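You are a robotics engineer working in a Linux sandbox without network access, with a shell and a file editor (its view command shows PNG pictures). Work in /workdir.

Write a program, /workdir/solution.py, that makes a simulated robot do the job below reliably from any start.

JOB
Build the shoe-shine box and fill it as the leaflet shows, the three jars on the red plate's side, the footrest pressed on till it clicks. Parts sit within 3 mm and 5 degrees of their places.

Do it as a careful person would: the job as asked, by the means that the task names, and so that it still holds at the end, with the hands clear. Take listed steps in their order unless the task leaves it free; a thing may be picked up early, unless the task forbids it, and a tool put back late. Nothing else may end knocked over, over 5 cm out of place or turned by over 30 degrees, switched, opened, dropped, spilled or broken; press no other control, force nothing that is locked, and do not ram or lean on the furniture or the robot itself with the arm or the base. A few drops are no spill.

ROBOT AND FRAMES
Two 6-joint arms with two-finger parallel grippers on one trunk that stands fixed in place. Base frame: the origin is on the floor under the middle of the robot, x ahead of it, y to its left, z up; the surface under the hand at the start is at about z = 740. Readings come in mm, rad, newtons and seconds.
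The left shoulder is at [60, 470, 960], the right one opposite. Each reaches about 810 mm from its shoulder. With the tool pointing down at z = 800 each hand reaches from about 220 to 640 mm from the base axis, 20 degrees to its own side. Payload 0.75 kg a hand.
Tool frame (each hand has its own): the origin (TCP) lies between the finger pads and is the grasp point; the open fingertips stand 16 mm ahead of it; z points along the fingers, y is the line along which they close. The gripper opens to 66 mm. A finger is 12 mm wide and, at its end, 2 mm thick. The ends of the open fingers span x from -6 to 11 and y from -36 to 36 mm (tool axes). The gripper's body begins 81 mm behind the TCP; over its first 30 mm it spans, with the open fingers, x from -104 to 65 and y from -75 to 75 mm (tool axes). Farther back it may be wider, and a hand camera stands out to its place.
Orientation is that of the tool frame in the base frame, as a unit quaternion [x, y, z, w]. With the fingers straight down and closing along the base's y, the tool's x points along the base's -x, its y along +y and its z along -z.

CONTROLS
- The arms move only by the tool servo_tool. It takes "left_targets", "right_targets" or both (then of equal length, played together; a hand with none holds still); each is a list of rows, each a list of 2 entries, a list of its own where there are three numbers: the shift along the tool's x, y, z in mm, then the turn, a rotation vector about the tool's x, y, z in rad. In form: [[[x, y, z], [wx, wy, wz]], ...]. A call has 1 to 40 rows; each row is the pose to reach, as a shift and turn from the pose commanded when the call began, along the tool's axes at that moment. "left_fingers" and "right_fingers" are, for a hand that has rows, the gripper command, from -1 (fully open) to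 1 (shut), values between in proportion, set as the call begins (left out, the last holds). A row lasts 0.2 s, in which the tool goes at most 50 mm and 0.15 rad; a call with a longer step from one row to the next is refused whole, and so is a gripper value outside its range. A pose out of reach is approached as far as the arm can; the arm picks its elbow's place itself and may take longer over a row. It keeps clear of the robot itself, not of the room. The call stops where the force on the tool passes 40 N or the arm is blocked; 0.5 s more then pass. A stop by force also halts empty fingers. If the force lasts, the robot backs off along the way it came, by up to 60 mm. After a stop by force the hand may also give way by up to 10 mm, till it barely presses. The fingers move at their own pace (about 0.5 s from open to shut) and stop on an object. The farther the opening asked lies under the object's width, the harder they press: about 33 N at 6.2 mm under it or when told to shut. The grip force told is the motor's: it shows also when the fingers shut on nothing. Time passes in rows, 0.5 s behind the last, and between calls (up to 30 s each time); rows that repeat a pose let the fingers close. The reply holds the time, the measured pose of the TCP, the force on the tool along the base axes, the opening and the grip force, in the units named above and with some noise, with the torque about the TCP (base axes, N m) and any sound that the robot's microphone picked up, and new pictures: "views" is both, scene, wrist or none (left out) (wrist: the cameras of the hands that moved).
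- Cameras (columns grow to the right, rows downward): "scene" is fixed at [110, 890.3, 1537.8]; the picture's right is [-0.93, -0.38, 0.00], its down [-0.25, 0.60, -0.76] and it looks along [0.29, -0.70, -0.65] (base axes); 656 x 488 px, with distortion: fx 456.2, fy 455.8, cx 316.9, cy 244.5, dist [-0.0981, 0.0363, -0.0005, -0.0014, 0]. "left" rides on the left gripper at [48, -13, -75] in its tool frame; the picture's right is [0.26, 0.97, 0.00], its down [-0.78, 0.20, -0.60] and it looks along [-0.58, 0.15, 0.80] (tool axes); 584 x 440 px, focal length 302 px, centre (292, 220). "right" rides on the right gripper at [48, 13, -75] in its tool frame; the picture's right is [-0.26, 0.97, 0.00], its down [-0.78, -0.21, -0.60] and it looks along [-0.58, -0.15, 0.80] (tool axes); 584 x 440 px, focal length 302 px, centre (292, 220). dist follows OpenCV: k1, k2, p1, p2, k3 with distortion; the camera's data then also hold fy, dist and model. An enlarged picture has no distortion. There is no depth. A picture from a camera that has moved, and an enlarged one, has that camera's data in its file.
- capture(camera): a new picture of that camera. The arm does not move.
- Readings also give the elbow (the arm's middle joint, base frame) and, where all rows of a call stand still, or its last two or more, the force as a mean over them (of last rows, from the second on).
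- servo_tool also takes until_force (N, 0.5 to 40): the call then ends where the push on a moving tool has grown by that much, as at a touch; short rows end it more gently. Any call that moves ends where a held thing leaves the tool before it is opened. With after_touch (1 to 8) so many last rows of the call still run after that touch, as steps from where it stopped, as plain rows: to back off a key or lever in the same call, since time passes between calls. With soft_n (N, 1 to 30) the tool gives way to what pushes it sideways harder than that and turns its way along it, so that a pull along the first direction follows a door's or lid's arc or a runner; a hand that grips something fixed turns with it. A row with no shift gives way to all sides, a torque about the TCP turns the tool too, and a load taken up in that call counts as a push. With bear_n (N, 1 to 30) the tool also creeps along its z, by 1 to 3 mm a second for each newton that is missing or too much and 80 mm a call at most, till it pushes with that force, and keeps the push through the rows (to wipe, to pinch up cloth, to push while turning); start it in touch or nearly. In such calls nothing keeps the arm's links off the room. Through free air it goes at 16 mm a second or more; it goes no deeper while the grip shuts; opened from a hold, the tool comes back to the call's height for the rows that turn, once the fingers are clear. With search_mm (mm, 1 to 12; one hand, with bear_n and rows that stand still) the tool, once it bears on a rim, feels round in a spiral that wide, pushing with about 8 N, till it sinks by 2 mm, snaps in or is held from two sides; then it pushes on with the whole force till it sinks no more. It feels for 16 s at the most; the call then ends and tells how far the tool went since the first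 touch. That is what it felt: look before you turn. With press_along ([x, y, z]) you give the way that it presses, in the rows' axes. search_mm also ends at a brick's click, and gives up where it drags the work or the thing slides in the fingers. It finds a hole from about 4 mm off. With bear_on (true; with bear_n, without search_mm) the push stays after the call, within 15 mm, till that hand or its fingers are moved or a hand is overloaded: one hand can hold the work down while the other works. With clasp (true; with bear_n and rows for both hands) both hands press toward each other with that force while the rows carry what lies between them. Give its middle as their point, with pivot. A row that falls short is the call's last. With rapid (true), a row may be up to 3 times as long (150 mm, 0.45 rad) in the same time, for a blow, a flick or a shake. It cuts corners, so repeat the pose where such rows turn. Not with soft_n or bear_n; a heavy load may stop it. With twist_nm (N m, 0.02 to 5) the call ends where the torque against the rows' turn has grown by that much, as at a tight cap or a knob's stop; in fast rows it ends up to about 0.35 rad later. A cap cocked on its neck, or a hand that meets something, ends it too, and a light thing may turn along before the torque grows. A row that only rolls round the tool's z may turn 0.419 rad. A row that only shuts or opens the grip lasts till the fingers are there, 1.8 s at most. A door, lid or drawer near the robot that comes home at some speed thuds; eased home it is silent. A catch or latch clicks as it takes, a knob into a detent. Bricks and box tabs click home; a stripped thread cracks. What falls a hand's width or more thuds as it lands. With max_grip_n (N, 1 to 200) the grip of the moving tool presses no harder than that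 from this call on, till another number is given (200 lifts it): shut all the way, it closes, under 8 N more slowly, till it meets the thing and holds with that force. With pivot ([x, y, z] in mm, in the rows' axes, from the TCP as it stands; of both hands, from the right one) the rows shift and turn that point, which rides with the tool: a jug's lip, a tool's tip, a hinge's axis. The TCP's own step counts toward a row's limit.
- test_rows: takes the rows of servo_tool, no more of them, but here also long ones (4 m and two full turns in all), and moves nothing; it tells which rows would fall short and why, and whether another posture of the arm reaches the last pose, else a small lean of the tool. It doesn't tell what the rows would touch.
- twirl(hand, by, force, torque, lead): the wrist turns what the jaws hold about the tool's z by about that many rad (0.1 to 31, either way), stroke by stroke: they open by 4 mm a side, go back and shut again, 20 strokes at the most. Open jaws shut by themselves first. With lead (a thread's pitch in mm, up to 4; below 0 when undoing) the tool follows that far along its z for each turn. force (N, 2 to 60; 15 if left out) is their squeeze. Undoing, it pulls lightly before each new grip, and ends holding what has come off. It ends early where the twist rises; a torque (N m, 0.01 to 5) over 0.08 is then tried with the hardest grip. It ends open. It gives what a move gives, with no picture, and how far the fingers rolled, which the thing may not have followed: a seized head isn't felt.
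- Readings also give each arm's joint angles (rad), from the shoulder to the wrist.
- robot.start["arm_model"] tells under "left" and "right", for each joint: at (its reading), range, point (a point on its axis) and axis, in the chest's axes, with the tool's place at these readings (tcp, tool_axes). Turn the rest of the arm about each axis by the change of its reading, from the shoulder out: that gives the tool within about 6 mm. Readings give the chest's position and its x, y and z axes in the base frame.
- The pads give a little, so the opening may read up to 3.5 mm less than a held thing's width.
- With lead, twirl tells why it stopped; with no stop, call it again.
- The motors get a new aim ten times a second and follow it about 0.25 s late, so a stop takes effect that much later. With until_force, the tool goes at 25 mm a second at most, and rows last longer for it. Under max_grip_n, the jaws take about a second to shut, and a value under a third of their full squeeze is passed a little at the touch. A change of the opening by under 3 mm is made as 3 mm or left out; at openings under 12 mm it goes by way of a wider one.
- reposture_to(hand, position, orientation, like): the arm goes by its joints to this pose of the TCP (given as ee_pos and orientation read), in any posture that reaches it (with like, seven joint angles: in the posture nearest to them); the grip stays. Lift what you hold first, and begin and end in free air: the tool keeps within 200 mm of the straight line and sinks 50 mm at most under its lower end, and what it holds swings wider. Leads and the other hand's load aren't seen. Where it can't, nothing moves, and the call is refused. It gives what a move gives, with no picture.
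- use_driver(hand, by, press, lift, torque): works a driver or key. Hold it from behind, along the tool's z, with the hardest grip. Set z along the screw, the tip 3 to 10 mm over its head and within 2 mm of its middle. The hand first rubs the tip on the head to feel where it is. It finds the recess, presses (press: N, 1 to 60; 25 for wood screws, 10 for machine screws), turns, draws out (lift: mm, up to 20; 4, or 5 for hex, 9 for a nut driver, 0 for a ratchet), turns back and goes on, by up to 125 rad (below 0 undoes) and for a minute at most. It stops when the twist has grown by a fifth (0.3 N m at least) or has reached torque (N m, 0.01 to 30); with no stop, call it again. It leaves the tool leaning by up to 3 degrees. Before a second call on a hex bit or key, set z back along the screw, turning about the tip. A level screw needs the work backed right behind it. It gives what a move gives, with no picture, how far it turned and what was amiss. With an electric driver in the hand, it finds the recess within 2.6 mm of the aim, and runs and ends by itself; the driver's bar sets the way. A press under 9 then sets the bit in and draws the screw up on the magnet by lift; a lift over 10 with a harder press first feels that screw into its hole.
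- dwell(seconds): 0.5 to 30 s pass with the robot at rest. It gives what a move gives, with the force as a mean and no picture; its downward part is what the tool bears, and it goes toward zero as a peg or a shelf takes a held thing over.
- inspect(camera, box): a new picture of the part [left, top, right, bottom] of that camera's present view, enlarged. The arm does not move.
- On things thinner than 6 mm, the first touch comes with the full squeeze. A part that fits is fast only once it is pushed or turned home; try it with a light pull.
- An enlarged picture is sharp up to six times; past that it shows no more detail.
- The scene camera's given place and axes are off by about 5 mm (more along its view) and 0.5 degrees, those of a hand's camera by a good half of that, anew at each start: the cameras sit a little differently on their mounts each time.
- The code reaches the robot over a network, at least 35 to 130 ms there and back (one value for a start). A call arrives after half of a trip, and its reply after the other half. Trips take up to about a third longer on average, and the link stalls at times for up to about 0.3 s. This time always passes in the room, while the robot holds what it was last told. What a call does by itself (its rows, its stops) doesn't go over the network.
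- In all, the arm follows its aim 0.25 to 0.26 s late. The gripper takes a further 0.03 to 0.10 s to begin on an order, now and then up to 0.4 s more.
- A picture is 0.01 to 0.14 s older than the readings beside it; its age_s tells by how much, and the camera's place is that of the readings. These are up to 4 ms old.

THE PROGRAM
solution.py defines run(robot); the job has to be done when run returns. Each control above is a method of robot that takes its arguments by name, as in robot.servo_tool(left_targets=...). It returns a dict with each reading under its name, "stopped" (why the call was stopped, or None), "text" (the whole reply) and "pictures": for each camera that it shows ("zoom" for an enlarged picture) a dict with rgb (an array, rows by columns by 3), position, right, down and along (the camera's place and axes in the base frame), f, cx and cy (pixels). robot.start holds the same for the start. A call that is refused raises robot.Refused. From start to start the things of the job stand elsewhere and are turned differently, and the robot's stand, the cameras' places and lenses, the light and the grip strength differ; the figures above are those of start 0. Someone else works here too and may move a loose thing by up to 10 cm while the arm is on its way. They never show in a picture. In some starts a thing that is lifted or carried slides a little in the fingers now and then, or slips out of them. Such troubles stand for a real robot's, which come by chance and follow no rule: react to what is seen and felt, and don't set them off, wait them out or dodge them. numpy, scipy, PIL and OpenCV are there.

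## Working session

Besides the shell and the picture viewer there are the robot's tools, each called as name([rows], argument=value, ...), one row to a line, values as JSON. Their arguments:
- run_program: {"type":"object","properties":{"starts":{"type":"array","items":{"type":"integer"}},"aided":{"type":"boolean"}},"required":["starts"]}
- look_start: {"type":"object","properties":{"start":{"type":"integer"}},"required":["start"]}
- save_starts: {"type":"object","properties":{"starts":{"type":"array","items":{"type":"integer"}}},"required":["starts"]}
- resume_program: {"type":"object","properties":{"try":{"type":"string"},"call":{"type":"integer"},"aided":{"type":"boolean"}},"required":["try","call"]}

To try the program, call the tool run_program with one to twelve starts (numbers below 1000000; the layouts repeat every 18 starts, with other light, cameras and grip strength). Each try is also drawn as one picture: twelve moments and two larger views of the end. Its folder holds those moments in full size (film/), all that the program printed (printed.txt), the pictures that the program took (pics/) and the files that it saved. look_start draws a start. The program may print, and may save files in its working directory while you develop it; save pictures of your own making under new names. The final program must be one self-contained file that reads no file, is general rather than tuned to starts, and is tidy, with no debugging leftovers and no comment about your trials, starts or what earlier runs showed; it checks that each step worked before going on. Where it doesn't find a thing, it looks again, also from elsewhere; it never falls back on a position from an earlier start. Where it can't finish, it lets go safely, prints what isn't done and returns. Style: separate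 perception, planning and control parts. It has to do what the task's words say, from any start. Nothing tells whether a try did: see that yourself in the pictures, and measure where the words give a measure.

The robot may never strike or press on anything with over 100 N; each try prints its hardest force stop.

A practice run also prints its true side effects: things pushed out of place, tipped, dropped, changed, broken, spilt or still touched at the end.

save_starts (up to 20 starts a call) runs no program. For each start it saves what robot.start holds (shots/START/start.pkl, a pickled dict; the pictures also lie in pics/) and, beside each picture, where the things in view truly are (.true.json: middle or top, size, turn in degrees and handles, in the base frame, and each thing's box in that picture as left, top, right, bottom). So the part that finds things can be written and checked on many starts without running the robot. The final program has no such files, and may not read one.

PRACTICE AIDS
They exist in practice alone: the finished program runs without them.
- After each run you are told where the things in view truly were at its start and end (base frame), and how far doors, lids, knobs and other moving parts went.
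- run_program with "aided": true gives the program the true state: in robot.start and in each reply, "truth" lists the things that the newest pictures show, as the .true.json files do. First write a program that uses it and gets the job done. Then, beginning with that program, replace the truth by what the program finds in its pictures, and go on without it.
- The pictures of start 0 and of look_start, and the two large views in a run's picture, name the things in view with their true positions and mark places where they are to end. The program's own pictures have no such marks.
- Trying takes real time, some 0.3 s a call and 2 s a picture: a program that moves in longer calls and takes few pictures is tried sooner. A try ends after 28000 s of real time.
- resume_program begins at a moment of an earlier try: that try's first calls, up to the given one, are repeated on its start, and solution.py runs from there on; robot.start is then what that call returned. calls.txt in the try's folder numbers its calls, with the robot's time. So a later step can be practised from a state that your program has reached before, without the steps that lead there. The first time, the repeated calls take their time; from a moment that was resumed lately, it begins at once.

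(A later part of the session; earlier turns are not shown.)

```bash
cd /workdir && cat src/c_*.py src/d_*.py
```

```text
# ======================================================================================
# The kit
# ======================================================================================

TABLE_Z = 740.0
RACK_PITCH, RACK_BASE = 40.0, 6.0
WALL = 46.0
POST_X, POST_Y, DIVIDER_X = 125.0, 78.0, 40.0
ITEM_X, ITEM_Y = 80.0, 39.0
QUARTERS = np.arange(4) * np.pi / 2
HALVES = np.arange(2) * np.pi


def square(x, y, half, z0, z1):
    return x - half, x + half, y - half, y + half, z0, z1


def floor_shape():
    holes = [square(x, y, 7.4, -12, 0) for x in (-POST_X, POST_X) for y in (-POST_Y, POST_Y)]
    return Shape().carved([(-145, 145, -98, 98, -17, 0)], holes).done()


def post_shape():
    shape = Shape().carved([square(0, 0, 14, 0, 46), square(0, 0, 6.9, -12, 0)],
                           [(8, 14, -5.6, 5.6, 0, 46), (-5.6, 5.6, 8, 14, 0, 46)])
    return shape.lathe([(46, 4.5), (56.5, 4.5), (58, 3)]).done()


def panel_shape(half, grooves, width):
    return Shape().carved([(-half, half, -5, 5, 0, WALL)],
                          [(x - width / 2, x + width / 2, 1, 5, 0, WALL) for x in grooves]).done()


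def divider_shape():
    return Shape().carved([(-76.5, 76.5, -3, 3, 0, WALL)], [(-5.6, 5.6, -3, 3, 22, WALL)]).done()


def handle_shape():
    slots = [(x - 3.6, x + 3.6, -5, 5, 0, 23.2) for x in (-DIVIDER_X, DIVIDER_X)]
    return Shape().carved([(-123.5, 123.5, -5, 5, 0, WALL), (-80, 80, -5, 5, 0, 125), (-30, 30, -5, 5, 0, 135)],
                          slots + [(-42, 42, -5, 5, 74, 102)]).done()


def rail_shape():
    shape = Shape().carved([(-95, 95, -14, 14, 0, 12)])
    return shape.ring(12, -5.2, -POST_Y).ring(12, -5.2, POST_Y).done()


def container_shape(label, *profile):
    """A round container whose label begins at that height."""
    return Shape().lathe(profile).ring(label, profile[1][1], facing=-1).done()


def footrest_shape():
    half = np.array([(-99.8, 12), (-98.9, 16.4), (-96.3, 20.9), (-88.4, 23.2), (-18.6, 19.6), (50, 28.5),
                     (93.7, 21.2), (99.8, 17.1), (103.4, 12.2), (105, 3)])
    rim = np.r_[half * (1, -1), half[::-1]]
    shape = Shape().outline(rim, 21).outline(rim, 12.5, facing=-1).round_off()
    for part in (rim[rim[:, 0] <= -18.6], rim[rim[:, 0] >= -18.6]):
        shape.solid([(x, y, z) for x, y in part for z in (12.5, 21)])
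    for x in (-80, -66, -52, 30, 44, 58, 72):
        shape.outline(vec((-1, -1), (1, -1), (1, 1), (-1, 1)) * (3.1, 19) + (x, 0), 22.9)
    return shape.carved([(-60, 60, -16.1, 16.1, 0, 11.7)], [(-30.6, 30.6, -5.6, 5.6, 0, 10)]).done()


def holder_shape():
    holes = [square(x, 0, 8, 3, 16) for x in (-90, -30, 30, 90)]
    return Shape().carved([(-108.3, 108.3, -22, 22, 0, 16)], holes).done()


def leaflet_shape():
    sheet = np.array([(0, -215, 2), (0, 215, 2), (147, 215, 257), (147, -215, 257)])
    shape = Shape().solid(np.r_[sheet, sheet + (4, 0, -2)])
    for a, b in zip(sheet, np.roll(sheet, 1, axis=0)):
        shape.line(a, b, (a + b) / 2 - sheet.mean(0))
    return shape.done()


class Kind:
    """What the things of one name have in common.

    `same` lists the turns about z that leave such a thing as it is (None: it is round), and `alike`
    those that change only a detail. `band` is the range of heights over which it has its colour.
    `falls` are the rolls, in degrees, at which it can come to lie. `chance` is the share of its
    edges that may seem to fit a picture where it is not.
    """

    def __init__(self, name, shape, colour, same=(0.0,), alike=(0.0,), band=(-99, 999), falls=(90,), chance=0.35):
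        self.name, self.shape, self.colour, self.band, self.falls = name, shape, colour, band, falls
        self.round = same is None
        self.same = np.arange(24) * np.pi / 12 if self.round else np.array(same)
        self.alike = np.array(alike)
        self.roughness, self.chance = (0.3, 0.19) if self.round else (0.12, chance)

    def turns(self):
        """The look-alike turns as poses, for some kinds also those that are upside down."""
        turns = pose(rot_z(self.alike))
        return np.r_[turns, upturned(self, turns)] if self in ALIKE_UPSIDE_DOWN else turns

    def common(self):
        """The edge points that all the look-alike turns share."""
        points = self.shape.points
        return KDTree(points[KDTree(points).query(apply(self.turns, points))[0].max(0) < 1.5])


def upturned(kind, T):
    """The pose of a thing that fills the same room as at T, but the other way up."""
    return T @ pose(p=kind.shape.middle) @ pose(rot_y(np.pi)) @ pose(p=-kind.shape.middle)


JAR_SHAPE = container_shape(7.8, (0, 20.6), (2.1, 22.6), (47.1, 22.6), (47.1, 23.5), (60.5, 23.5), (62, 21.9))
BOTTLE_SHAPE = container_shape(15.0, (0, 20.2), (2.2, 21.7), (73.2, 21.7), (84.5, 11.8), (100.6, 11.8), (102, 10.4))
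BRUSH_SHAPE = Shape().lathe([(0, 20.5), (19, 20.5)]).lathe(
    [(19, 22.5), (28.6, 22.5), (32, 19), (32, 9), (54.4, 9), (60.5, 14.9), (72.8, 14.9), (80, 8.1)]).done()
CAN_SHAPE = container_shape(12.7, (0, 19.8), (2, 21.7), (71, 21.7), (74, 21.1), (98.6, 21.1), (102, 17.8))
FLOOR = Kind("box floor", floor_shape(), "tan", alike=HALVES, chance=0.28)
POST = Kind("corner post", post_shape(), "walnut", alike=QUARTERS, band=(-99, 46.5), chance=0.3)
LONG_PANEL = Kind("long panel", panel_shape(116.5, (-DIVIDER_X, DIVIDER_X), 7.2), "green", alike=HALVES)
SHORT_PANEL = Kind("short panel", panel_shape(69.5, (0,), 11.2), "green", alike=HALVES)
DIVIDER = Kind("divider", divider_shape(), "tan", same=HALVES, falls=(90, 180))
HANDLE = Kind("handle board", handle_shape(), "tan", same=HALVES)
RAIL = Kind("rail", rail_shape(), "walnut", same=HALVES)
BLACK_JAR = Kind("black jar", JAR_SHAPE, "black", None, band=(7, 999), falls=(89, 180))
BROWN_JAR = Kind("brown jar", JAR_SHAPE, "brown", None, band=(7, 999), falls=(89, 180))
WHITE_JAR = Kind("white jar", JAR_SHAPE, "white", None, band=(7, 999), falls=(89, 180))
BOTTLE = Kind("bottle", BOTTLE_SHAPE, "blue", None, band=(9, 999))
BRUSH = Kind("brush", BRUSH_SHAPE, "tan", None, falls=(85, 100))
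CAN = Kind("can", CAN_SHAPE, "red", None, band=(9, 999))
FOOTREST = Kind("footrest", footrest_shape(), "walnut", alike=HALVES, band=(12, 22), falls=(50, 90, 180))
HOLDER = Kind("post holder", holder_shape(), "tan", same=HALVES, falls=())
LEAFLET = Kind("leaflet", leaflet_shape(), "white")
RACK = Kind("rack", Shape().block((-75, 75, -26, 26, -RACK_BASE, 20)).done(), "tan")
BOARDS = (LONG_PANEL, SHORT_PANEL, DIVIDER, HANDLE)
REVERSIBLE = (LONG_PANEL, SHORT_PANEL, RAIL)
ALIKE_UPSIDE_DOWN = (POST, DIVIDER, BLACK_JAR, BROWN_JAR, WHITE_JAR, CAN)
KIT = {LONG_PANEL: 2, SHORT_PANEL: 2, HANDLE: 1, DIVIDER: 2, LEAFLET: 1, HOLDER: 1, FOOTREST: 1, RAIL: 2,
       BOTTLE: 1, CAN: 1, BRUSH: 1, BROWN_JAR: 1, BLACK_JAR: 1, POST: 4, WHITE_JAR: 1}
NEEDED = {kind: number for kind, number in KIT.items() if kind not in (LEAFLET, HOLDER)}
FINGER = {sign: Kind("finger", shape, "black") for sign, shape in FINGER_SHAPES.items()}
PALM = Kind("palm", PALM_SHAPE, "black")
LOWER_LINK = Kind("forearm", FOREARM_SHAPE, "black")
UPPER_LINK = Kind("upper arm", UPPER_ARM_SHAPE, "black")


class Body(Frame):
    """A thing of some kind at some pose. One that is built in has a `seat` in its parent's frame,
    and the covariance `play` round it. `misses` counts the latest pictures that failed to show it."""

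    seat = play = None
    turn_evidence, misses = 0.0, 0

    def __init__(self, kind, T=None, parent=None):
        super().__init__(T, parent)
        self.kind, self.shape = kind, kind.shape

    def home(self):
        """The pose round which it is to be looked for."""
        return self.world() if self.seat is None else self.parent.world() @ self.seat

    def slack(self):
        """The covariance of a move from there that it may have made since it was last seen."""
        if self.seat is not None:
            return self.play + (self.kind is RAIL) * leeway(0, 0, 3.5, 1.3, 2, 0)
        if self.kind is FLOOR:
            return leeway(5, 5, 0.1, 0.05, 0.05, 2)
        if self.parent is None:
            return level_doubt(self.T, 6, 0.5, 0.5, 6)
        if isinstance(self.parent, Body):
            return leeway(3, 3, 0.2, 0.15, 0.15, 0) if self.kind.round else wobble(self, 4)
        return swivel(self, 3) + leeway(4, 0.7, 4, 1.5, 0, 1.5, at=inverse(self.T))


def wobble(body, size):
    """The covariance of a move that takes a body's corners about `size` mm from their places."""
    x, y, z = np.maximum(-body.shape.low, body.shape.high)
    angles = size / np.maximum(np.hypot((y, x, x), (z, z, y)), 40) / RAD
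    return leeway(0.7 * size, 0.7 * size, 0.5 * size, *angles)


def swivel(held, times=1.0):
    """The covariance of the move that a light knock gives a thing between the fingertips."""
    return times ** 2 * leeway(0.3, 0.06, 0.3, 0.13, 2.5, 0.13, at=inverse(held.T) @ shift(2.5, 0, 11))


# ======================================================================================
# Perception: what is known, and how well
# ======================================================================================

class Belief:
    """A Kalman filter over the small errors of all frames: arms, cameras and things."""

    def __init__(self):
        self.P = np.zeros((0, 0))
        self.slots = {}

    def add(self, frame, deviations):
        """Begins anew with a frame, whose errors have these standard deviations."""
        if frame not in self.slots:
            self.slots[frame] = slice(len(self.P), len(self.P) + len(deviations))
            self.P = np.pad(self.P, (0, len(deviations)))
        self.fade(frame, 0.0, deviations)

    def begin(self, frame, covariance):
        self.add(frame, np.zeros(6))
        self.P[self.slots[frame], self.slots[frame]] = covariance

    def remove(self, frame):
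        gone = self.slots.pop(frame)
        self.P = np.delete(np.delete(self.P, gone, 0), gone, 1)
        size = gone.stop - gone.start
        self.slots = {f: s if s.start < gone.start else slice(s.start - size, s.stop - size)
                      for f, s in self.slots.items()}

    def save(self):
        return self.P.copy(), {frame: dict(vars(frame)) for frame in self.slots}

    def restore(self, saved):
        self.P = saved[0].copy()
        for frame, state in saved[1].items():
            vars(frame).update(state)

    def fade(self, frame, kept, deviations):
        """Keeps a share of a frame's errors and adds fresh ones."""
        slot = self.slots[frame]
        scale = np.ones(len(self.P))
        scale[slot] = kept
        self.P *= np.outer(scale, scale)
        self.P[slot, slot] += np.diag(np.square(deviations))

    def loosen(self, frame, covariance):
        """Allows for an unknown small move of a frame."""
        self.P[self.slots[frame], self.slots[frame]] += covariance

    def jacobian(self, frame, reference=None):
        """How the errors move `frame` against `reference`, in the frame's own axes."""
        J = np.zeros((6, len(self.P)))
        chain, other = frame.chain(), reference.chain() if reference else []
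        for link in chain + other:
            if link in self.slots and (link in chain) != (link in other):
                J[:, self.slots[link]] = link.motions() * (1 if link in chain else -1)
        return adjoint(inverse(frame.world())) @ J

    def doubt(self, frame, reference=None):
        J = self.jacobian(frame, reference)
        return J @ self.P @ J.T

    def attach(self, frame, parent):
        J = self.jacobian(frame, parent)
        change = np.eye(len(self.P))
        change[self.slots[frame]] = J
        self.P = change @ self.P @ change.T
        frame.attach(parent)

    def turn(self, frame, change):
        """Gives a frame other axes, without moving what is known of its errors."""
        slot = self.slots[frame]
        self.P[slot] = adjoint(inverse(change)) @ self.P[slot]
        self.P[:, slot] = self.P[:, slot] @ adjoint(inverse(change)).T
        frame.T = frame.T @ change

    def update(self, frame, reference, measured, information, pull=0.0):
        """Takes in a measurement of `frame` in `reference`, given by its information matrix and
        its gradient `pull` at the pose `measured`."""
        made = np.zeros(len(self.P))
        for _ in range(2):
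            J = self.jacobian(frame, reference)
            gain = self.P @ J.T @ np.linalg.inv(np.eye(6) + information @ J @ self.P @ J.T)
            lack = untwist(inverse(frame.world()) @ reference.world() @ measured)
            step = gain @ (information @ (lack + J @ made) + pull) - made
            for link, slot in self.slots.items():
                link.correct(step[slot])
            made += step
        self.P -= gain @ information @ J @ self.P
        self.P = (self.P + self.P.T) / 2
```

```bash
cd /workdir && cat src/e_*.py
```

```text
# ======================================================================================
# Perception: pictures, colours and edges
# ======================================================================================

REMOTE = 1000.0


def ramp(x, zero, one):
    return np.clip((x - zero) / (one - zero), 0, 1)


def colour_share(colour, tint, shaded=False):
    """How well tints (log RGB, less the table's) go with a named colour, from 0 to 1."""
    red, yellow, light = tint[..., 0] - tint[..., 1], tint[..., 1] - tint[..., 2], tint.max(-1)
    if colour == "tan":
        return ramp(yellow, 0.08, 0.16) * ramp(red, 0.0, 0.06) * ramp(yellow - 1.2 * red, -0.04, 0.04)
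    if colour == "walnut":
        return (ramp(red, 0.04, 0.12) * ramp(red, 0.48, 0.40) * ramp(yellow, -0.08, 0.0)
                * ramp(yellow - 1.2 * red, 0.04, -0.04))
    if colour == "brown":
        return ramp(red, 0.35, 0.43) * ramp(red, 0.8, 0.68) * ramp(yellow, 0.06, 0.16)
    if colour == "red":
        return ramp(red, 0.5, 0.75) * ramp(yellow, 0.4, 0.25)
    if colour == "green":
        return ramp(red, -0.08, -0.2) * ramp(yellow, -0.12, -0.02)
    if colour == "blue":
        return ramp(red, -0.15, -0.3) * ramp(yellow, -0.2, -0.35)
    if colour == "black":
        return ramp(light, -0.35, -0.7) * ramp(np.abs(red), 0.28, 0.18) * ramp(yellow - red / 3, 0.14, 0.04)
    return ramp(np.hypot(red, yellow), 0.2, 0.12) * ramp(light, *((-1.0, -0.4) if shaded else (-0.15, 0.35)))


def table_tint(pictures):
    """The log RGB of the commonest light grey in these pictures."""
    tints = np.vstack([np.log(p.smooth[::4, ::4].reshape(-1, 3) + 8) for p in pictures])
    tints = tints[tints[:, 1] > np.log(70)]
    hues, centre = np.diff(tints, axis=1), vec(0.12, -0.04)
    for radius in (0.16, 0.1, 0.07, 0.05, 0.05):
        near = norm(hues - centre, 1) < radius
        if near.any():
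            centre = np.median(hues[near], axis=0)
    return np.median(tints[norm(hues - centre, 1).argsort()[:len(hues) // 6]], axis=0).astype(np.float32)


class Camera(Frame):
    def __init__(self, T, parent):
        super().__init__(T, parent)
        self.grey = np.log(np.float32([118, 133, 128]))


class View:
    """A camera with its lens, and the robot's own parts that may screen things from it."""

    def __init__(self, camera, screens, focal=FOCAL, centre=PICTURE_SIZE / 2, size=PICTURE_SIZE):
        self.camera, self.screens = camera, screens
        self.focal, self.centre, self.size = focal, centre - 0.5, size

    def project(self, points):
        """Pixels and depths of points in the base frame."""
        local = apply(inverse(self.camera.world()), points)
        depth = np.maximum(local[..., 2], 1e-3)
        return local[..., :2] / depth[..., None] * self.focal + self.centre, depth

    def holds(self, pixels, border=4):
        return ((pixels > border) & (pixels < self.size - 1 - border)).all(-1)

    def touches(self, body):
        """Whether some of a body may lie in the view."""
        middle = apply(inverse(self.camera.world()) @ body.world(), body.shape.middle)
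        slopes = np.r_[-self.centre, self.size - self.centre] / self.focal
        beyond = (np.tile(middle[:2], 2) - slopes * middle[2]) * (-1, -1, 1, 1) / np.hypot(1, slopes)
        return beyond.max() < body.shape.radius

    def frame(self, points):
        """The part of the view to enlarge for some points, or None if the whole does as well."""
        pixels, depth = self.project(points)
        pixels = pixels[self.holds(pixels) & (depth > 15)]
        if not len(pixels):
            return None
        share = max(0.25, ((np.ptp(pixels, axis=0) + 50 * self.focal / depth.mean()) / self.size).max())
        half = share * self.size / 2
        middle = np.clip((pixels.min(0) + pixels.max(0)) / 2, half, self.size - half)
        return np.r_[middle - half, middle + half].round().astype(int).tolist() if share < 0.75 else None

    def shows(self, points, blockers, but=None):
        """Which of the points are in sight."""
        pixels, depth = self.project(points)
        seen = self.holds(pixels) & (depth > 15)
        seen[seen] = ~hidden(points[seen], self.camera.world()[:3, 3],
                             [b for b in blockers + self.screens if b is not but])
        return seen


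class Picture(View):
    def __init__(self, data, camera, screens):
        self.smooth = cv2.GaussianBlur(np.asarray(data["rgb"], np.float32), (0, 0), 0.7)
        self.grain = 0.3 + 2.0 * float(np.median(np.abs(np.diff(self.smooth[::3], axis=1))))
        super().__init__(camera, screens, data["f"], vec(data["cx"], data["cy"]), vec(*self.smooth.shape[1::-1]))
        self.relight(camera.grey)

    def keep(self, belief):
        """Cuts the picture loose from the moving camera, so that it can be used later on."""
        still = Camera(np.eye(4), self.camera)
        belief.add(still, np.zeros(6))
        belief.attach(still, None)
        self.camera = still
        self.screens = [Body(b.kind, inverse(still.world()) @ b.world(), still) for b in self.screens]
        return self

    def sight(self, bodies):
        """For each pixel, the depth of the nearest of some bodies as a share of REMOTE, or 1."""
        pixels = np.stack(np.meshgrid(*(np.arange(1.5, n, 4) for n in self.size)), -1)
        rays = np.dstack([(pixels - self.centre) / self.focal, np.ones(pixels.shape[:2])])
        T = self.camera.world()
        points, shares = apply(T, REMOTE * rays.reshape(-1, 3)), np.ones(rays.size // 3, np.float32)
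        for body, back, near in rays_near(points, T[:3, 3], bodies):
            free = body.shape.free_share(apply(back, points[near]), apply(back, T[:3, 3]))
            shares[near] = np.minimum(shares[near], free)
        shares = cv2.erode(shares.reshape(rays.shape[:2]).clip(0, 1), np.ones((3, 3), np.uint8))
        return cv2.resize(shares, self.smooth.shape[1::-1], interpolation=cv2.INTER_NEAREST)

    def beside(self, bodies):
        """Which pixels show none of the bodies."""
        return self.sight(bodies) >= 1

    def unscreened(self):
        return self.beside(self.screens)

    def sample(self, pixels):
        pixels = pixels.astype(np.float32)
        return cv2.remap(self.smooth, pixels[..., 0], pixels[..., 1], cv2.INTER_CUBIC,
                         borderMode=cv2.BORDER_REPLICATE).clip(0, None)

    def relight(self, grey):
        """Takes the table's usual tint in this camera, and allows for this picture's exposure."""
        tints = np.log(self.smooth[::4, ::4].reshape(-1, 3) + 8) - grey
        table = tints[(norm(np.diff(tints), 1) < 0.06) & (np.abs(tints[:, 1]) < 0.45), 1]
        self.grey = grey + np.float32(np.median(table) if len(table) > 0.1 * len(tints) else 0)

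    def tint(self, rgb):
        return np.log(rgb + 8) - self.grey


def rays_near(points, eye, bodies):
    """For each body that some of the rays from the eye to the points pass: it, its inverse pose, those rays."""
    rays = points - eye
    for body in bodies:
        T = body.world()
        middle = apply(T, body.shape.middle) - eye
        along = np.clip(rays @ middle / (rays * rays).sum(1), 0, 1)
        near = np.flatnonzero(norm(along[:, None] * rays - middle, 1) < body.shape.radius)
        if len(near):
            yield body, inverse(T), near


def hidden(points, eye, blockers):
    """Which points have one of the blockers between them and the eye."""
    result = np.zeros(len(points), bool)
    for body, back, near in rays_near(points, eye, blockers):
        near = near[~result[near]]
        result[near] = body.shape.crossing(apply(back, points[near]), apply(back, eye)) > 1.5
    return result


class Edges:
    """Samples along the edges of a body that a picture should show, and how they would shift
    in it with a move of the body's `carrier`."""

    def __init__(self, picture, body, blockers, carrier):
        self.picture, self.kind = picture, body.kind
        T, camera = body.world(), picture.camera.world()
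        eye = apply(inverse(T), camera[:3, 3])
        points, tangents, outward, edge, rounded = body.shape.contour(eye)
        pixels, depth = picture.project(apply(T, points))
        along = (picture.project(apply(T, points + 0.1 * tangents))[0] - pixels) * 10
        length = norm(along, 1)
        length *= picture.holds(pixels) & (depth > 15) & (length > 0.25 * picture.focal / depth)
        density = 1.2 / np.sqrt(np.bincount(edge, length)[edge] + 10)
        k = np.flatnonzero(np.diff(np.floor(np.cumsum(length * density) + 0.5), prepend=0))
        k = k[body.shape.crossing(points[k] + 0.05 * outward[k], eye) < 0.3]
        if rounded.any():
            beyond = body.shape.crossing(points[k] + 0.3 * outward[k], 2 * points[k] - eye)
            k = k[(beyond < 0.3) | ~rounded[k]]
        k = k[picture.shows(apply(T, points[k]), blockers, body)]

        self.points, self.pixels, self.edge, self.scale = points[k], pixels[k], edge[k], picture.focal / depth[k]
        self.along = unit(along[k])
        across = self.along[:, ::-1] * (-1, 1)
        ray = (self.pixels - picture.centre) / picture.focal
        slope = np.c_[across, -(across * ray).sum(1)] * self.scale[:, None] @ camera[:3, :3].T @ T[:3, :3]
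        sign = np.where((slope * outward[k]).sum(1, keepdims=True) < 0, -1, 1)
        self.across = sign * across
        self.J = sign * np.c_[slope, np.cross(self.points, slope)] @ adjoint(inverse(T) @ carrier.world())
        self.bias = 0.2 ** 2 + ((body.kind.roughness + 0.13 * (carrier is not body)) * self.scale) ** 2

    def __len__(self):
        return len(self.edge)

    def promise(self):
        """The information about the body's pose that these edges would give."""
        weight = 1 / (np.bincount(self.edge)[self.edge] * self.bias + 0.5 ** 2)
        return self.J.T @ (self.J * weight[:, None])

    def crowded(self):
        """Which samples have another edge so close beside them that the two blur into one."""
        apart = self.pixels[:, None] - self.pixels
        return ((np.abs((apart * self.across).sum(2)) < 2.5) & (np.abs((apart * self.along).sum(2)) < 10)
                & (np.abs(self.across @ self.across.T) > 0.95) & (self.edge[:, None] != self.edge)).any(1)

    def steps(self, reach, shifts=0.0):
        """Offsets across each sample, every half pixel, and how clear a step of colour lies there."""
        pad = 6
        offsets = np.arange(-2 * reach - pad - 1, 2 * reach + pad + 2) / 2
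        line = self.pixels[:, None] + np.add.outer(shifts, offsets)[..., None] * self.across[:, None]
        rgb = sum(self.picture.sample(line + t * self.along[:, None]) for t in (-1.5, 0, 1.5)) / 3
        slope = norm(rgb[:, 2:] - rgb[:, :-2], 2)
        before, peak, after = (slope[:, pad + k:slope.shape[1] - pad + k] for k in (-1, 0, 1))
        rise = peak - 0.6 * np.minimum(slope[:, :-2 * pad], slope[:, 2 * pad:])
        inside = rgb[:, pad - 3:-pad - 5]
        faint = self.picture.grain + 0.012 * inside.mean(2)
        clear = ramp(rise / faint, 0.7, 2.5) * (0.7 + 0.3 * ramp(rise / faint, 2.5, 10))
        clear *= (peak > before) & (peak >= after)
        coloured = (self.points[:, 2:] > self.kind.band[0]) & (self.points[:, 2:] < self.kind.band[1])
        share = colour_share(self.kind.colour, self.picture.tint(inside), shaded=True)
        clear *= 0.3 + 0.7 * np.sqrt(np.where(coloured, share, 0.55))
        summit = 0.25 * (before - after) / np.minimum(before - 2 * peak + after, -1e-6)
        return offsets[pad + 1:-pad - 1] + summit, clear

    def nearest(self, reach, shifts):
        """The offset of the likeliest step near each shifted sample, and its weight."""
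        offsets, clear = self.steps(reach, shifts)
        best = (clear * np.exp(-0.5 * (offsets / (0.5 * reach)) ** 2)).argmax(1)
        rows = np.arange(len(self))
        return offsets[rows, best].clip(-reach, reach), clear[rows, best]


def consensus(J, clear, reach, rng):
    """The unit-normal errors x at which most samples, shifted by J x pixels, meet a step."""
    x = rng.normal(size=(1500, J.shape[1])) * 1.2
    x[0] = 0
    rows = np.arange(len(J)) * (clear.shape[1] + 2)
    worth = min(1.0, 60 / len(J))
    shape = np.linalg.inv(np.linalg.cholesky(J.T @ J / len(J) + np.eye(J.shape[1]) * reach ** 2 / 200))
    for width in np.geomspace(max(reach / 7, 1.0), 0.7, 5):
        radius = int(4 * width)
        padded = np.pad(clear, ((0, 0), (radius, radius)))
        score = np.max([padded[:, k:k + clear.shape[1]] * np.exp(-0.5 * ((k - radius) / (2 * width)) ** 2)
                        for k in range(2 * radius + 1)], axis=0)
        score = np.pad(score, ((0, 0), (1, 1))).ravel().astype(np.float32)
        columns = (2 * (x @ J.T + reach) + 1.5).clip(0, clear.shape[1] + 1).astype(int)
        order = np.argsort(0.5 * (x * x).sum(1) - worth * score[rows + columns].sum(1))
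        best = x[order[:40]]
        x = np.repeat(best, 20, axis=0) + rng.normal(size=(800, J.shape[1])) @ shape * (0.5 * width)
        x[:40] = best
    return best[0]


class Match:
    """The pose at which the edges of a body, and of what rides on it, fit a picture best."""

    def __init__(self, body, picture, doubt, things, start=None):
        self.body, self.picture, self.things = body, picture, things
        self.start = self.T = body.world() if start is None else start
        self.information, self.pull = np.zeros((6, 6)), np.zeros(6)
        self.support, self.count, self.strain = 0.0, 0, 0.0
        values, vectors = np.linalg.eigh(doubt)
        self.root = vectors * np.sqrt(values.clip(1e-12, None))
        self.x, self.edges, self.traced = np.zeros(6), [], None
        for reach in self._search():
            self._refine(reach)

    @property
    def good(self):
        """Whether more of the edges fit than would by chance."""
        return self.count >= 12 and self.strain < 6 and self.support > self.body.kind.chance + self.count ** -0.5

    def detail_evidence(self):
        """How much the picture speaks for the details that tell the body from its look-alike turns."""
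        if not self.support:
            return 0.0
        telling = self.body.kind.common.query(self._gather(lambda edges: edges.points))[0] > 0.01
        return (self.fits[telling] - 0.35).sum()

    def _trace(self):
        """Finds the edges anew if the body has moved much; gives how far it has moved since."""
        if self.traced is not None:
            moved = untwist(inverse(self.traced) @ self.T)
            if norm(moved[:3]) + norm(moved[3:]) * self.body.shape.radius < 1.5:
                return moved
        kept, self.traced = self.body.T, self.T
        self.body.put(self.T)
        members = [self.body] + [b for b in self.things if b.parent is self.body]
        found = [Edges(self.picture, b, self.things, self.body) for b in members if self.picture.touches(b)]
        self.body.T = kept
        self.edges = [edges for edges in found if len(edges)]
        self.count = sum(map(len, self.edges))
        return np.zeros(6)

    def _gather(self, what):
        return np.concatenate([what(edges) for edges in self.edges])

    def _move(self, x):
        self.x, self.strain = x, float(norm(x))
        self.T = self.start @ twist(self.root @ x)

    def _search(self):
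        self._trace()
        if self.count < 6:
            return ()
        J = self._gather(lambda edges: edges.J) @ self.root
        reach = int(min(3 * np.percentile(norm(J, 1), 90) + 2, 70))
        if reach <= 3:
            return 3, 2
        some = slice(None, None, 1 + self.count // 220)
        clear = self._gather(lambda edges: edges.steps(reach)[1])
        self._move(consensus(J[some], clear[some], reach, np.random.default_rng(0)))
        return (5, 3, 2) if reach > 12 else (3, 2)

    def _refine(self, reach):
        moved = self._trace()
        if not self.count:
            self.support = 0.0
            return
        J, scale = self._gather(lambda edges: edges.J), self._gather(lambda edges: edges.scale)
        reach = int(reach * max(1, np.median(scale) / 3))
        offsets, clear = self._gather(lambda edges: np.c_[edges.nearest(reach, edges.J @ moved)]).T
        noise = self._gather(lambda edges: 0.35 + 0.6 * edges.crowded)
        labels = np.concatenate([edges.edge + 10000 * n for n, edges in enumerate(self.edges)])
        member = (labels == np.unique(labels)[:, None]).astype(float)
        bias = member @ self._gather(lambda edges: edges.bias) / member.sum(1)
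        A, step = np.c_[J, offsets], np.zeros(6)
        for width in np.geomspace(reach, 1.0, 4):
            misfit = (offsets - J @ self.root @ step) / np.maximum(width, 2 * np.sqrt(bias @ member))
            weight = clear / (1 + misfit ** 2) ** 2 / noise ** 2
            sums = (member * weight) @ A
            normal = A.T @ (A * weight[:, None]) - sums.T @ (sums / (member @ weight + 1 / bias)[:, None])
            step = np.linalg.solve(self.root.T @ normal[:6, :6] @ self.root + np.eye(6),
                                   self.root.T @ normal[:6, 6] - self.x)
        self.fits = clear * np.exp(-0.5 * misfit ** 2)
        self.support = float(self.fits.mean())
        self.information = normal[:6, :6]
        self.pull = normal[:6, 6] - self.information @ self.root @ step
        self._move(self.x + step)
```

```bash
cd /workdir && cat src/f_*.py
```

```text
# ======================================================================================
# Perception: finding things
# ======================================================================================

TABLE_AREA = (vec(230, -640), vec(860, 700))
FALLEN_DOUBTS = (4.0, 3.0, 4.0, 5.0)


def resting(kind, turn, height):
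    """The pose of a thing that is turned so and rests at that height, centred on the origin."""
    corners = np.vstack(kind.shape.corners) @ turn.T
    middle = turn @ kind.shape.middle
    return pose(turn, (-middle[0], -middle[1], height - corners[:, 2].min()))


def righted(body):
    """The pose of a round thing that was let go on its rim and has come to stand."""
    T = body.world()
    return upright(*(T[:3, 3] - UP * body.shape.high[0] * np.sin(tilt_of(T))), yaw_of(T))


def camera_doubt(belief, picture, T, reference=None):
    """The covariance with which the doubt of a picture's camera blurs the pose T in `reference`."""
    through = adjoint(inverse(T) @ picture.camera.world())
    return through @ belief.doubt(picture.camera, reference) @ through.T + 1e-9 * np.eye(6)


class Chart:
    """How strongly a colour shows, taking many pictures together, in the space over the table."""

    CELL = 3.0

    def __init__(self, colour, pictures, known, area):
        self.pictures, self.low = pictures, area[0]
        self.size = tuple(((area[1] - area[0]) / self.CELL).astype(int))
        self.images = []
        for p in pictures:
            fresh = p.beside([body for body in known if body.kind.colour == colour])
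            weight = p.unscreened * (0.3 + 0.7 * fresh)
            share = colour_share(colour, p.tint(p.smooth)) * (0.4 + 0.6 * fresh)
            self.images.append(np.uint8(255 * np.dstack([share * weight, weight, p.sight(known)])))

    def layer(self, z):
        sums = np.zeros((*self.size[::-1], 2), np.float32)
        plane = np.array([[self.CELL, 0, self.low[0]], [0, self.CELL, self.low[1]], [0, 0, z], [0, 0, 1]])
        for p, image in zip(self.pictures, self.images):
            H = np.c_[np.eye(3, 2) * p.focal, np.r_[p.centre, 1]] @ inverse(p.camera.world())[:3] @ plane
            depth = H[2, 0] * np.arange(self.size[0]) + H[2, 1] * np.arange(self.size[1])[:, None] + H[2, 2]
            seen = cv2.warpPerspective(image, H, self.size, flags=cv2.WARP_INVERSE_MAP) / np.float32(255)
            weight = (depth > 30) * (depth < REMOTE * seen[..., 2] + 12) * (250 / np.maximum(depth, 200)) ** 3
            sums += np.float32(weight)[..., None] * seen[..., :2]
        return sums[..., 0] / (sums[..., 1] + 0.03)

    def _stencils(self, kind, rest):
        """For some heights, the chart's layer and a stencil: positive in the thing, negative round it."""
        half = int((kind.shape.radius + 14) / self.CELL)
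        x, y = np.meshgrid(*[np.arange(-half, half + 1) * self.CELL] * 2)
        stencils = []
        for z in np.quantile(apply(rest, kind.shape.spots)[:, 2], (0.25, 0.6, 0.93)):
            points = apply(inverse(rest), np.c_[x.ravel(), y.ravel(), np.full(x.size, z)])
            distance = kind.shape.distance(points).reshape(x.shape)
            inside, outside = distance < 1, (distance > 4) & (distance < 14)
            stencils.append((self.layer(z), np.float32(inside / (inside.sum() + 1) - 0.7 * outside / outside.sum())))
        return half, stencils

    def peaks(self, kind, rest):
        """The poses, turned and shifted from `rest`, at which the colours suggest such a thing."""
        half, stencils = self._stencils(kind, rest)
        period = 2 * np.pi / (max(len(kind.same), len(kind.alike)) if abs(rest[2, 2]) > 0.9 else 1)
        best, yaws = np.zeros((2, *self.size[::-1]), np.float32)
        for yaw in np.linspace(0, period, int(period * kind.shape.radius / 9) + 1, endpoint=False):
            turn = cv2.getRotationMatrix2D((half, half), -yaw / RAD, 1)
            score = sum(cv2.filter2D(layer, -1, cv2.warpAffine(s, turn, s.shape), borderType=cv2.BORDER_CONSTANT)
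                        for layer, s in stencils) / len(stencils)
            yaws[score > best] = yaw
            best = np.maximum(best, score)
        rows, columns = np.nonzero((best == cv2.dilate(best, np.ones((9, 9), np.uint8))) & (best > 0.1))
        order = np.argsort(-best[rows, columns])[:60]
        return [upright(*(self.low + self.CELL * vec(c, r)), 0, yaws[r, c]) @ rest
                for r, c in zip(rows[order], columns[order])]

    def lumps(self, kind):
        """Poses of any tilt and height at which the colours suggest such a thing, the best first."""
        rng, shape = np.random.default_rng(0), kind.shape
        origin, cell = np.r_[self.low, TABLE_Z], vec(self.CELL, self.CELL, 5)
        volume = np.pad([self.layer(TABLE_Z + 5 * k) for k in range(1, 34)], ((1, 1), (0, 0), (0, 0))).T
        volume[..., 0] = -1
        shell = rng.uniform(shape.low - 14, shape.high + 14, (1000, 3))
        shell = shell[np.abs(shape.distance(shell) - 9) < 5][:len(shape.spots)]

        def values(poses, points):
            cells = ((apply(poses, points - shape.middle) - origin) / cell + 0.5).astype(int)
            return volume.ravel("F")[np.ravel_multi_index(np.moveaxis(cells, -1, 0), volume.shape, "clip", "F")]

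        strength = volume.clip(0, None).ravel() ** 4 + 1e-9
        seeds = np.unravel_index(rng.choice(volume.size, 200, p=strength / strength.sum()), volume.shape)
        poses = pose(np.eye(3), origin + cell * np.transpose(seeds))
        for size in np.r_[8, np.geomspace(2, 0.12, 22)]:
            steps = rng.normal(size=(16, 6)) * np.repeat((12 * min(size, 1), 0.4 * size), 3)
            tries = poses[:, None] @ np.array([np.eye(4), *map(twist, steps)])
            scores = values(tries, shape.spots).mean(2) - 0.7 * values(tries, shell).clip(0, None).mean(2)
            poses = tries[np.arange(len(poses)), scores.argmax(1)]
        best = []
        for T in poses[np.argsort(-scores.max(1))[:60]]:
            if all(overlap(Body(kind, T @ pose(p=-shape.middle)), Body(kind, other)) < 0.7 for other in best):
                best.append(T @ pose(p=-shape.middle))
        return best


def in_sight(body, picture, blockers):
    """The pixels of those of a body's spots that the picture shows, and their share of all."""
    points = apply(body.world(), body.shape.spots)
    seen = picture.shows(points, blockers, body)
    return picture.project(points[seen])[0], seen.mean()


def best_pictures(body, pictures, blockers, count, least=0.0):
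    """The pictures that show most of a body, and largest, and more than the share `least` of it."""
    shares = vec(*[in_sight(body, p, blockers)[1] for p in pictures])
    sizes = vec(*[p.focal / max(p.project(body.world()[:3, 3])[1], 150) for p in pictures])
    worth = shares ** 1.5 * sizes * (shares > least)
    return [pictures[k] for k in np.argsort(worth)[::-1][:count] if worth[k] > 0.1]


def colour_fill(body, picture, blockers):
    """The share of a body, as far as it is in sight, that shows its colour."""
    pixels, share = in_sight(body, picture, blockers)
    return float(colour_share(body.kind.colour, picture.tint(picture.sample(pixels[None]))).mean()) if share else 0.0


def overlap(a, b):
    """The share of the body a that lies inside the body b."""
    return float((b.shape.distance(apply(inverse(b.world()) @ a.world(), a.shape.spots)) < 1).mean())


class Guess:
    """A thing that may be there, fitted to the pictures that show it best."""

    def __init__(self, belief, kind, T, doubt, pictures, blockers):
        self.body = body = Body(kind, T)
        self.pictures = best_pictures(body, pictures, blockers, 4)
        fit = fill = count = 0
        for picture in self.pictures:
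            both = doubt + camera_doubt(belief, picture, body.T)
            match = Match(body, picture, both, blockers)
            fit += match.support * match.count - 0.5 * match.strain ** 2
            fill += match.count * colour_fill(Body(kind, match.T), picture, blockers)
            count += match.count
            if match.good:
                body.T = body.T @ twist(doubt @ np.linalg.solve(both, untwist(inverse(body.T) @ match.T)))
                gained = np.linalg.solve(np.eye(6) + match.information @ both, match.information)
                doubt = doubt - doubt @ gained @ doubt
        self.support, self.fill = fit / (count + 10), fill / (count + 1)
        self.score = self.support * (0.5 + 0.5 * self.fill)


class Scene:
    """The things on the table, as far as they are known."""

    def __init__(self, belief):
        self.belief, self.floor = belief, Body(FLOOR)
        self.things, self.rack, self.footprints = [self.floor], [], np.zeros((0, 2))
        belief.add(self.floor, np.zeros(6))

    def all(self, kind):
        return [body for body in self.things if body.kind is kind]

    def missing(self, wanted):
        """How many of the wanted things (kind: number) are not known."""
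        return {kind: number - len(self.all(kind)) for kind, number in wanted.items() if len(self.all(kind)) < number}

    def on_table(self, points):
        """Which points lie among the places where things have stood, and so over the table."""
        edges = ConvexHull(np.r_[self.footprints, apply(self.floor.T, FLOOR.shape.spots)[:, :2]]).equations
        return (points[..., :2] @ edges[:, :2].T + edges[:, 2]).max(-1) < 8

    def vacant(self, body):
        return all(max(overlap(body, other), overlap(other, body)) < 0.25 for other in self.things)

    def see(self, body, picture, slack=None, starts=(), least=0.0):
        """Fits a body to a picture and, if it fits well, takes that in. Gives the match, or None.

        `slack` is the covariance of a move that the body may have made unnoticed, from where it is
        or from other `starts`. Such a move is believed only if clearly more edges fit after it.
        """
        doubt = self.belief.doubt(body, picture.camera)
        match = first = Match(body, picture, doubt, self.things)
        if slack is not None and first.count >= 20 and (first.support < 0.62 or first.strain > 3.5):
            def worth(m):
                return (m.support - body.kind.chance) * min(m.count, first.count) - 0.3 * m.strain ** 2

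            best = worth(first)
            for k, start in enumerate([body.home(), *starts]):
                other = Match(body, picture, doubt + slack, self.things, start)
                gain = worth(other) - (4 + 0.06 * first.count) * (2 if k else 1)
                if other.good and other.count >= 20 and gain > best:
                    match, best = other, gain
        if match.count >= 40:
            body.misses = body.misses + 1 if match.support < body.kind.chance else 0
        if not match.good or match.support < least:
            return None
        if match is not first:
            body.put(match.start)
            self.belief.loosen(body, slack)
        measured = inverse(picture.camera.world()) @ match.T
        self.belief.update(body, picture.camera, measured, match.information, match.pull)
        return match

    def settle(self, body, kept):
        """Keeps only a share of what is known of how a built-in body sits within its play."""
        body.T = body.seat @ twist(kept * untwist(inverse(body.seat) @ body.T))
        self.belief.fade(body, kept, np.zeros(6))
        self.belief.loosen(body, (1 - kept ** 2) * body.play)

    def stand(self, body):
        """Takes in that a round thing has come to stand upright on the box's floor."""
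        body.put(righted(body))
        body.T = upright(*body.T[:2, 3], 0, yaw_of(body.T))
        self.belief.fade(body, vec(1, 1, 0, 0, 0, 1), spread(0.5, 0.5, 0.15, 0.1, 0.1, 0))

    def check_turn(self, body, picture):
        """Turns a body to the likeliest of its look-alike turns; tells whether it stayed as it was."""
        turns = body.kind.turns
        if len(turns) == 1:
            return True
        doubt = self.belief.doubt(body, picture.camera) + leeway(*[0.3] * 6)
        evidence = body.turn_evidence + vec(*[
            Match(body, picture, doubt, self.things, body.world() @ turn).detail_evidence() for turn in turns])
        best = evidence.argmax()
        body.turn_evidence = evidence[[np.abs(turns - T).sum((1, 2)).argmin() for T in turns[best] @ turns]]
        self.belief.turn(body, turns[best])
        return best == 0

    def forget(self, body):
        self.things.remove(body)
        self.belief.remove(body)

    def take(self, guess, doubts):
        """Adds a guessed thing to the scene."""
        body = guess.body
        if body.kind in REVERSIBLE and body.T[2, 2] < 0:
            body.T = upturned(body.kind, body.T)
        self.things.append(body)
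        self.footprints = np.r_[self.footprints, apply(body.T, body.shape.spots)[:, :2]]
        self.belief.begin(body, level_doubt(body.T, *doubts))
        for picture in guess.pictures:
            self.see(body, picture)
        body.turn_evidence = 6 * (body.T @ body.kind.turns)[:, 2, 2]
        for picture in guess.pictures[::-1]:
            self.check_turn(body, picture)
        return body

    def locate_floor(self, pictures, also=()):
        """Begins anew with the floor where the pictures show it best, turned about as it was."""
        floor, slack = self.floor, leeway(12, 12, 0.1, 0.1, 0.1, 4)
        others = [body for body in self.things if floor not in body.chain()]
        peaks = Chart(FLOOR.colour, pictures, others, TABLE_AREA).peaks(FLOOR, upright(0, 0, TABLE_Z + 20))[:4]
        places = [min(T @ pose(rot_z(HALVES)), key=lambda turned: norm(turned - floor.T)) for T in peaks]

        def worth(T):
            matches = [Match(floor, p, slack + camera_doubt(self.belief, p, T), self.things, T)
                       for p in best_pictures(Body(FLOOR, T), pictures, others, 3)]
            return sum(m.support * m.count for m in matches) / (sum(m.count for m in matches) + 100)

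        floor.T = max([*also, *places], key=worth, default=floor.T)
        self.belief.begin(floor, slack)

    def choose(self, kind, count, places, pictures, doubts, least=0.3):
        """Adds the `count` things of a kind that fit the pictures best, starting from `places`."""
        guesses = [Guess(self.belief, kind, T, level_doubt(T, *doubts), pictures, self.things)
                   for place in places for T in place @ pose(rot_z(kind.alike))]
        chosen = []
        for guess in sorted(guesses, key=lambda g: -g.score):
            if len(chosen) < count and guess.score > least and self.vacant(guess.body):
                chosen.append(self.take(guess, doubts))
        return chosen

    def _vacant_places(self, kind, places, count):
        return list(itertools.islice((T for T in places if self.vacant(Body(kind, T))), count))

    def find_standing(self, kind, count, pictures, least):
        """Looks for things that are laid out for the job, wherever the colours suggest one."""
        if kind in BOARDS:
            count -= len(self.find_in_rack(kind, count, pictures))
        if not count:
            return
        chart, places = Chart(kind.colour, pictures, self.things, TABLE_AREA), []
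        for turn in [np.eye(3), rot_y(np.pi / 2)][:1 + (kind is POST)]:
            rest = resting(kind, turn, TABLE_Z + RACK_BASE * (kind in BOARDS))
            places += self._vacant_places(kind, chart.peaks(kind, rest), count + 3)
        if kind is POST:
            places += [T @ pose(rot_z(angle * RAD)) for T in places if tilt_of(T) < 0.1 for angle in (30, 60)]
        slack = 25.0 if kind is LEAFLET else 4 + kind.shape.radius / 25
        doubts = slack, 2.0 if kind is POST else 0.7, 0.1, slack / kind.shape.radius / RAD
        self.choose(kind, count, places, pictures, doubts, least)

    def find_in_rack(self, kind, count, pictures):
        """Looks for boards in the rack's other slots, beside those that are known."""
        boards = [body.world() for body in self.things if body.kind in BOARDS]
        places = []
        for T in [board @ shift(y=slot * RACK_PITCH) for board in boards for slot in (-2, -1, 1, 2)]:
            if all(norm(T[:3, 3] - other[:3, 3]) > RACK_PITCH / 2 for other in places + boards):
                places.append(T)
        return self.choose(kind, count, places, pictures, (2.0, 0.5, 0.5, 0.7))

    def find_kit(self, pictures):
        """Looks for all the things as they are laid out, the clearest first."""
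        for least in (0.42, 0.3):
            for kind, number in self.missing(KIT).items():
                self.find_standing(kind, number, pictures, least)
        self.rack = [Body(RACK, body.T) for body in self.things if body.kind in BOARDS]

    def find_strays(self, pictures, area, least, hints):
        """Looks for the missing things, which may lie any way up or at the poses `hints(kind)`."""
        for kind, count in self.missing(NEEDED).items():
            chart = Chart(kind.colour, pictures, self.things, area)
            places = self._vacant_places(kind, chart.lumps(kind), count + 2)
            for roll, height in itertools.product((0, *kind.falls), (0, 20)):
                rest = resting(kind, rot_x(roll * RAD), TABLE_Z + height)
                places += self._vacant_places(kind, chart.peaks(kind, rest), count)
            if kind is POST:
                places += [T @ pose(rot_z(angle * RAD)) for T in places for angle in (30, 60)]
            if kind not in REVERSIBLE:
                places += [upturned(kind, T) for T in places]
            if kind in BOARDS:
                places += self._vacant_places(kind, [slot.T for slot in self.rack], 7)
            self.choose(kind, count, places + hints(kind), pictures, FALLEN_DOUBTS, least)

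    def absent(self, body, pictures):
        """Whether some pictures together should show a body well, but fit it hardly better than by chance."""
        matches = [Match(body, p, self.belief.doubt(body, p.camera), self.things) for p in pictures]
        count, fitting = sum(m.count for m in matches), sum(m.support * m.count for m in matches)
        return count > (90 if body.parent else 50) and fitting < (body.kind.chance + 0.06) * count

    def review(self, pictures):
        """Takes in where some pictures show the things, and forgets those that they should show and do not."""
        floor = self.floor
        others = [body for body in self.things if floor not in body.chain()]
        matches = [Match(floor, p, self.belief.doubt(floor, p.camera), self.things)
                   for p in best_pictures(floor, pictures, others, 3, 0.4)]
        if floor.misses or any(match.support < 0.45 for match in matches):
            self.locate_floor(pictures, [floor.T])
        for picture in pictures:
            self.see(floor, picture)
        floor.misses = 0
        for body in [body for body in self.things if body.kind in NEEDED and body.parent in (None, floor)]:
            telling = best_pictures(body, pictures, self.things, 4, 0.3 if body.parent else 0.6)
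            seen = [self.see(body, picture, body.slack()) for picture in telling]
            if len(telling) > 1 and not any(seen) and self.absent(body, telling):
                self.forget(body)
```

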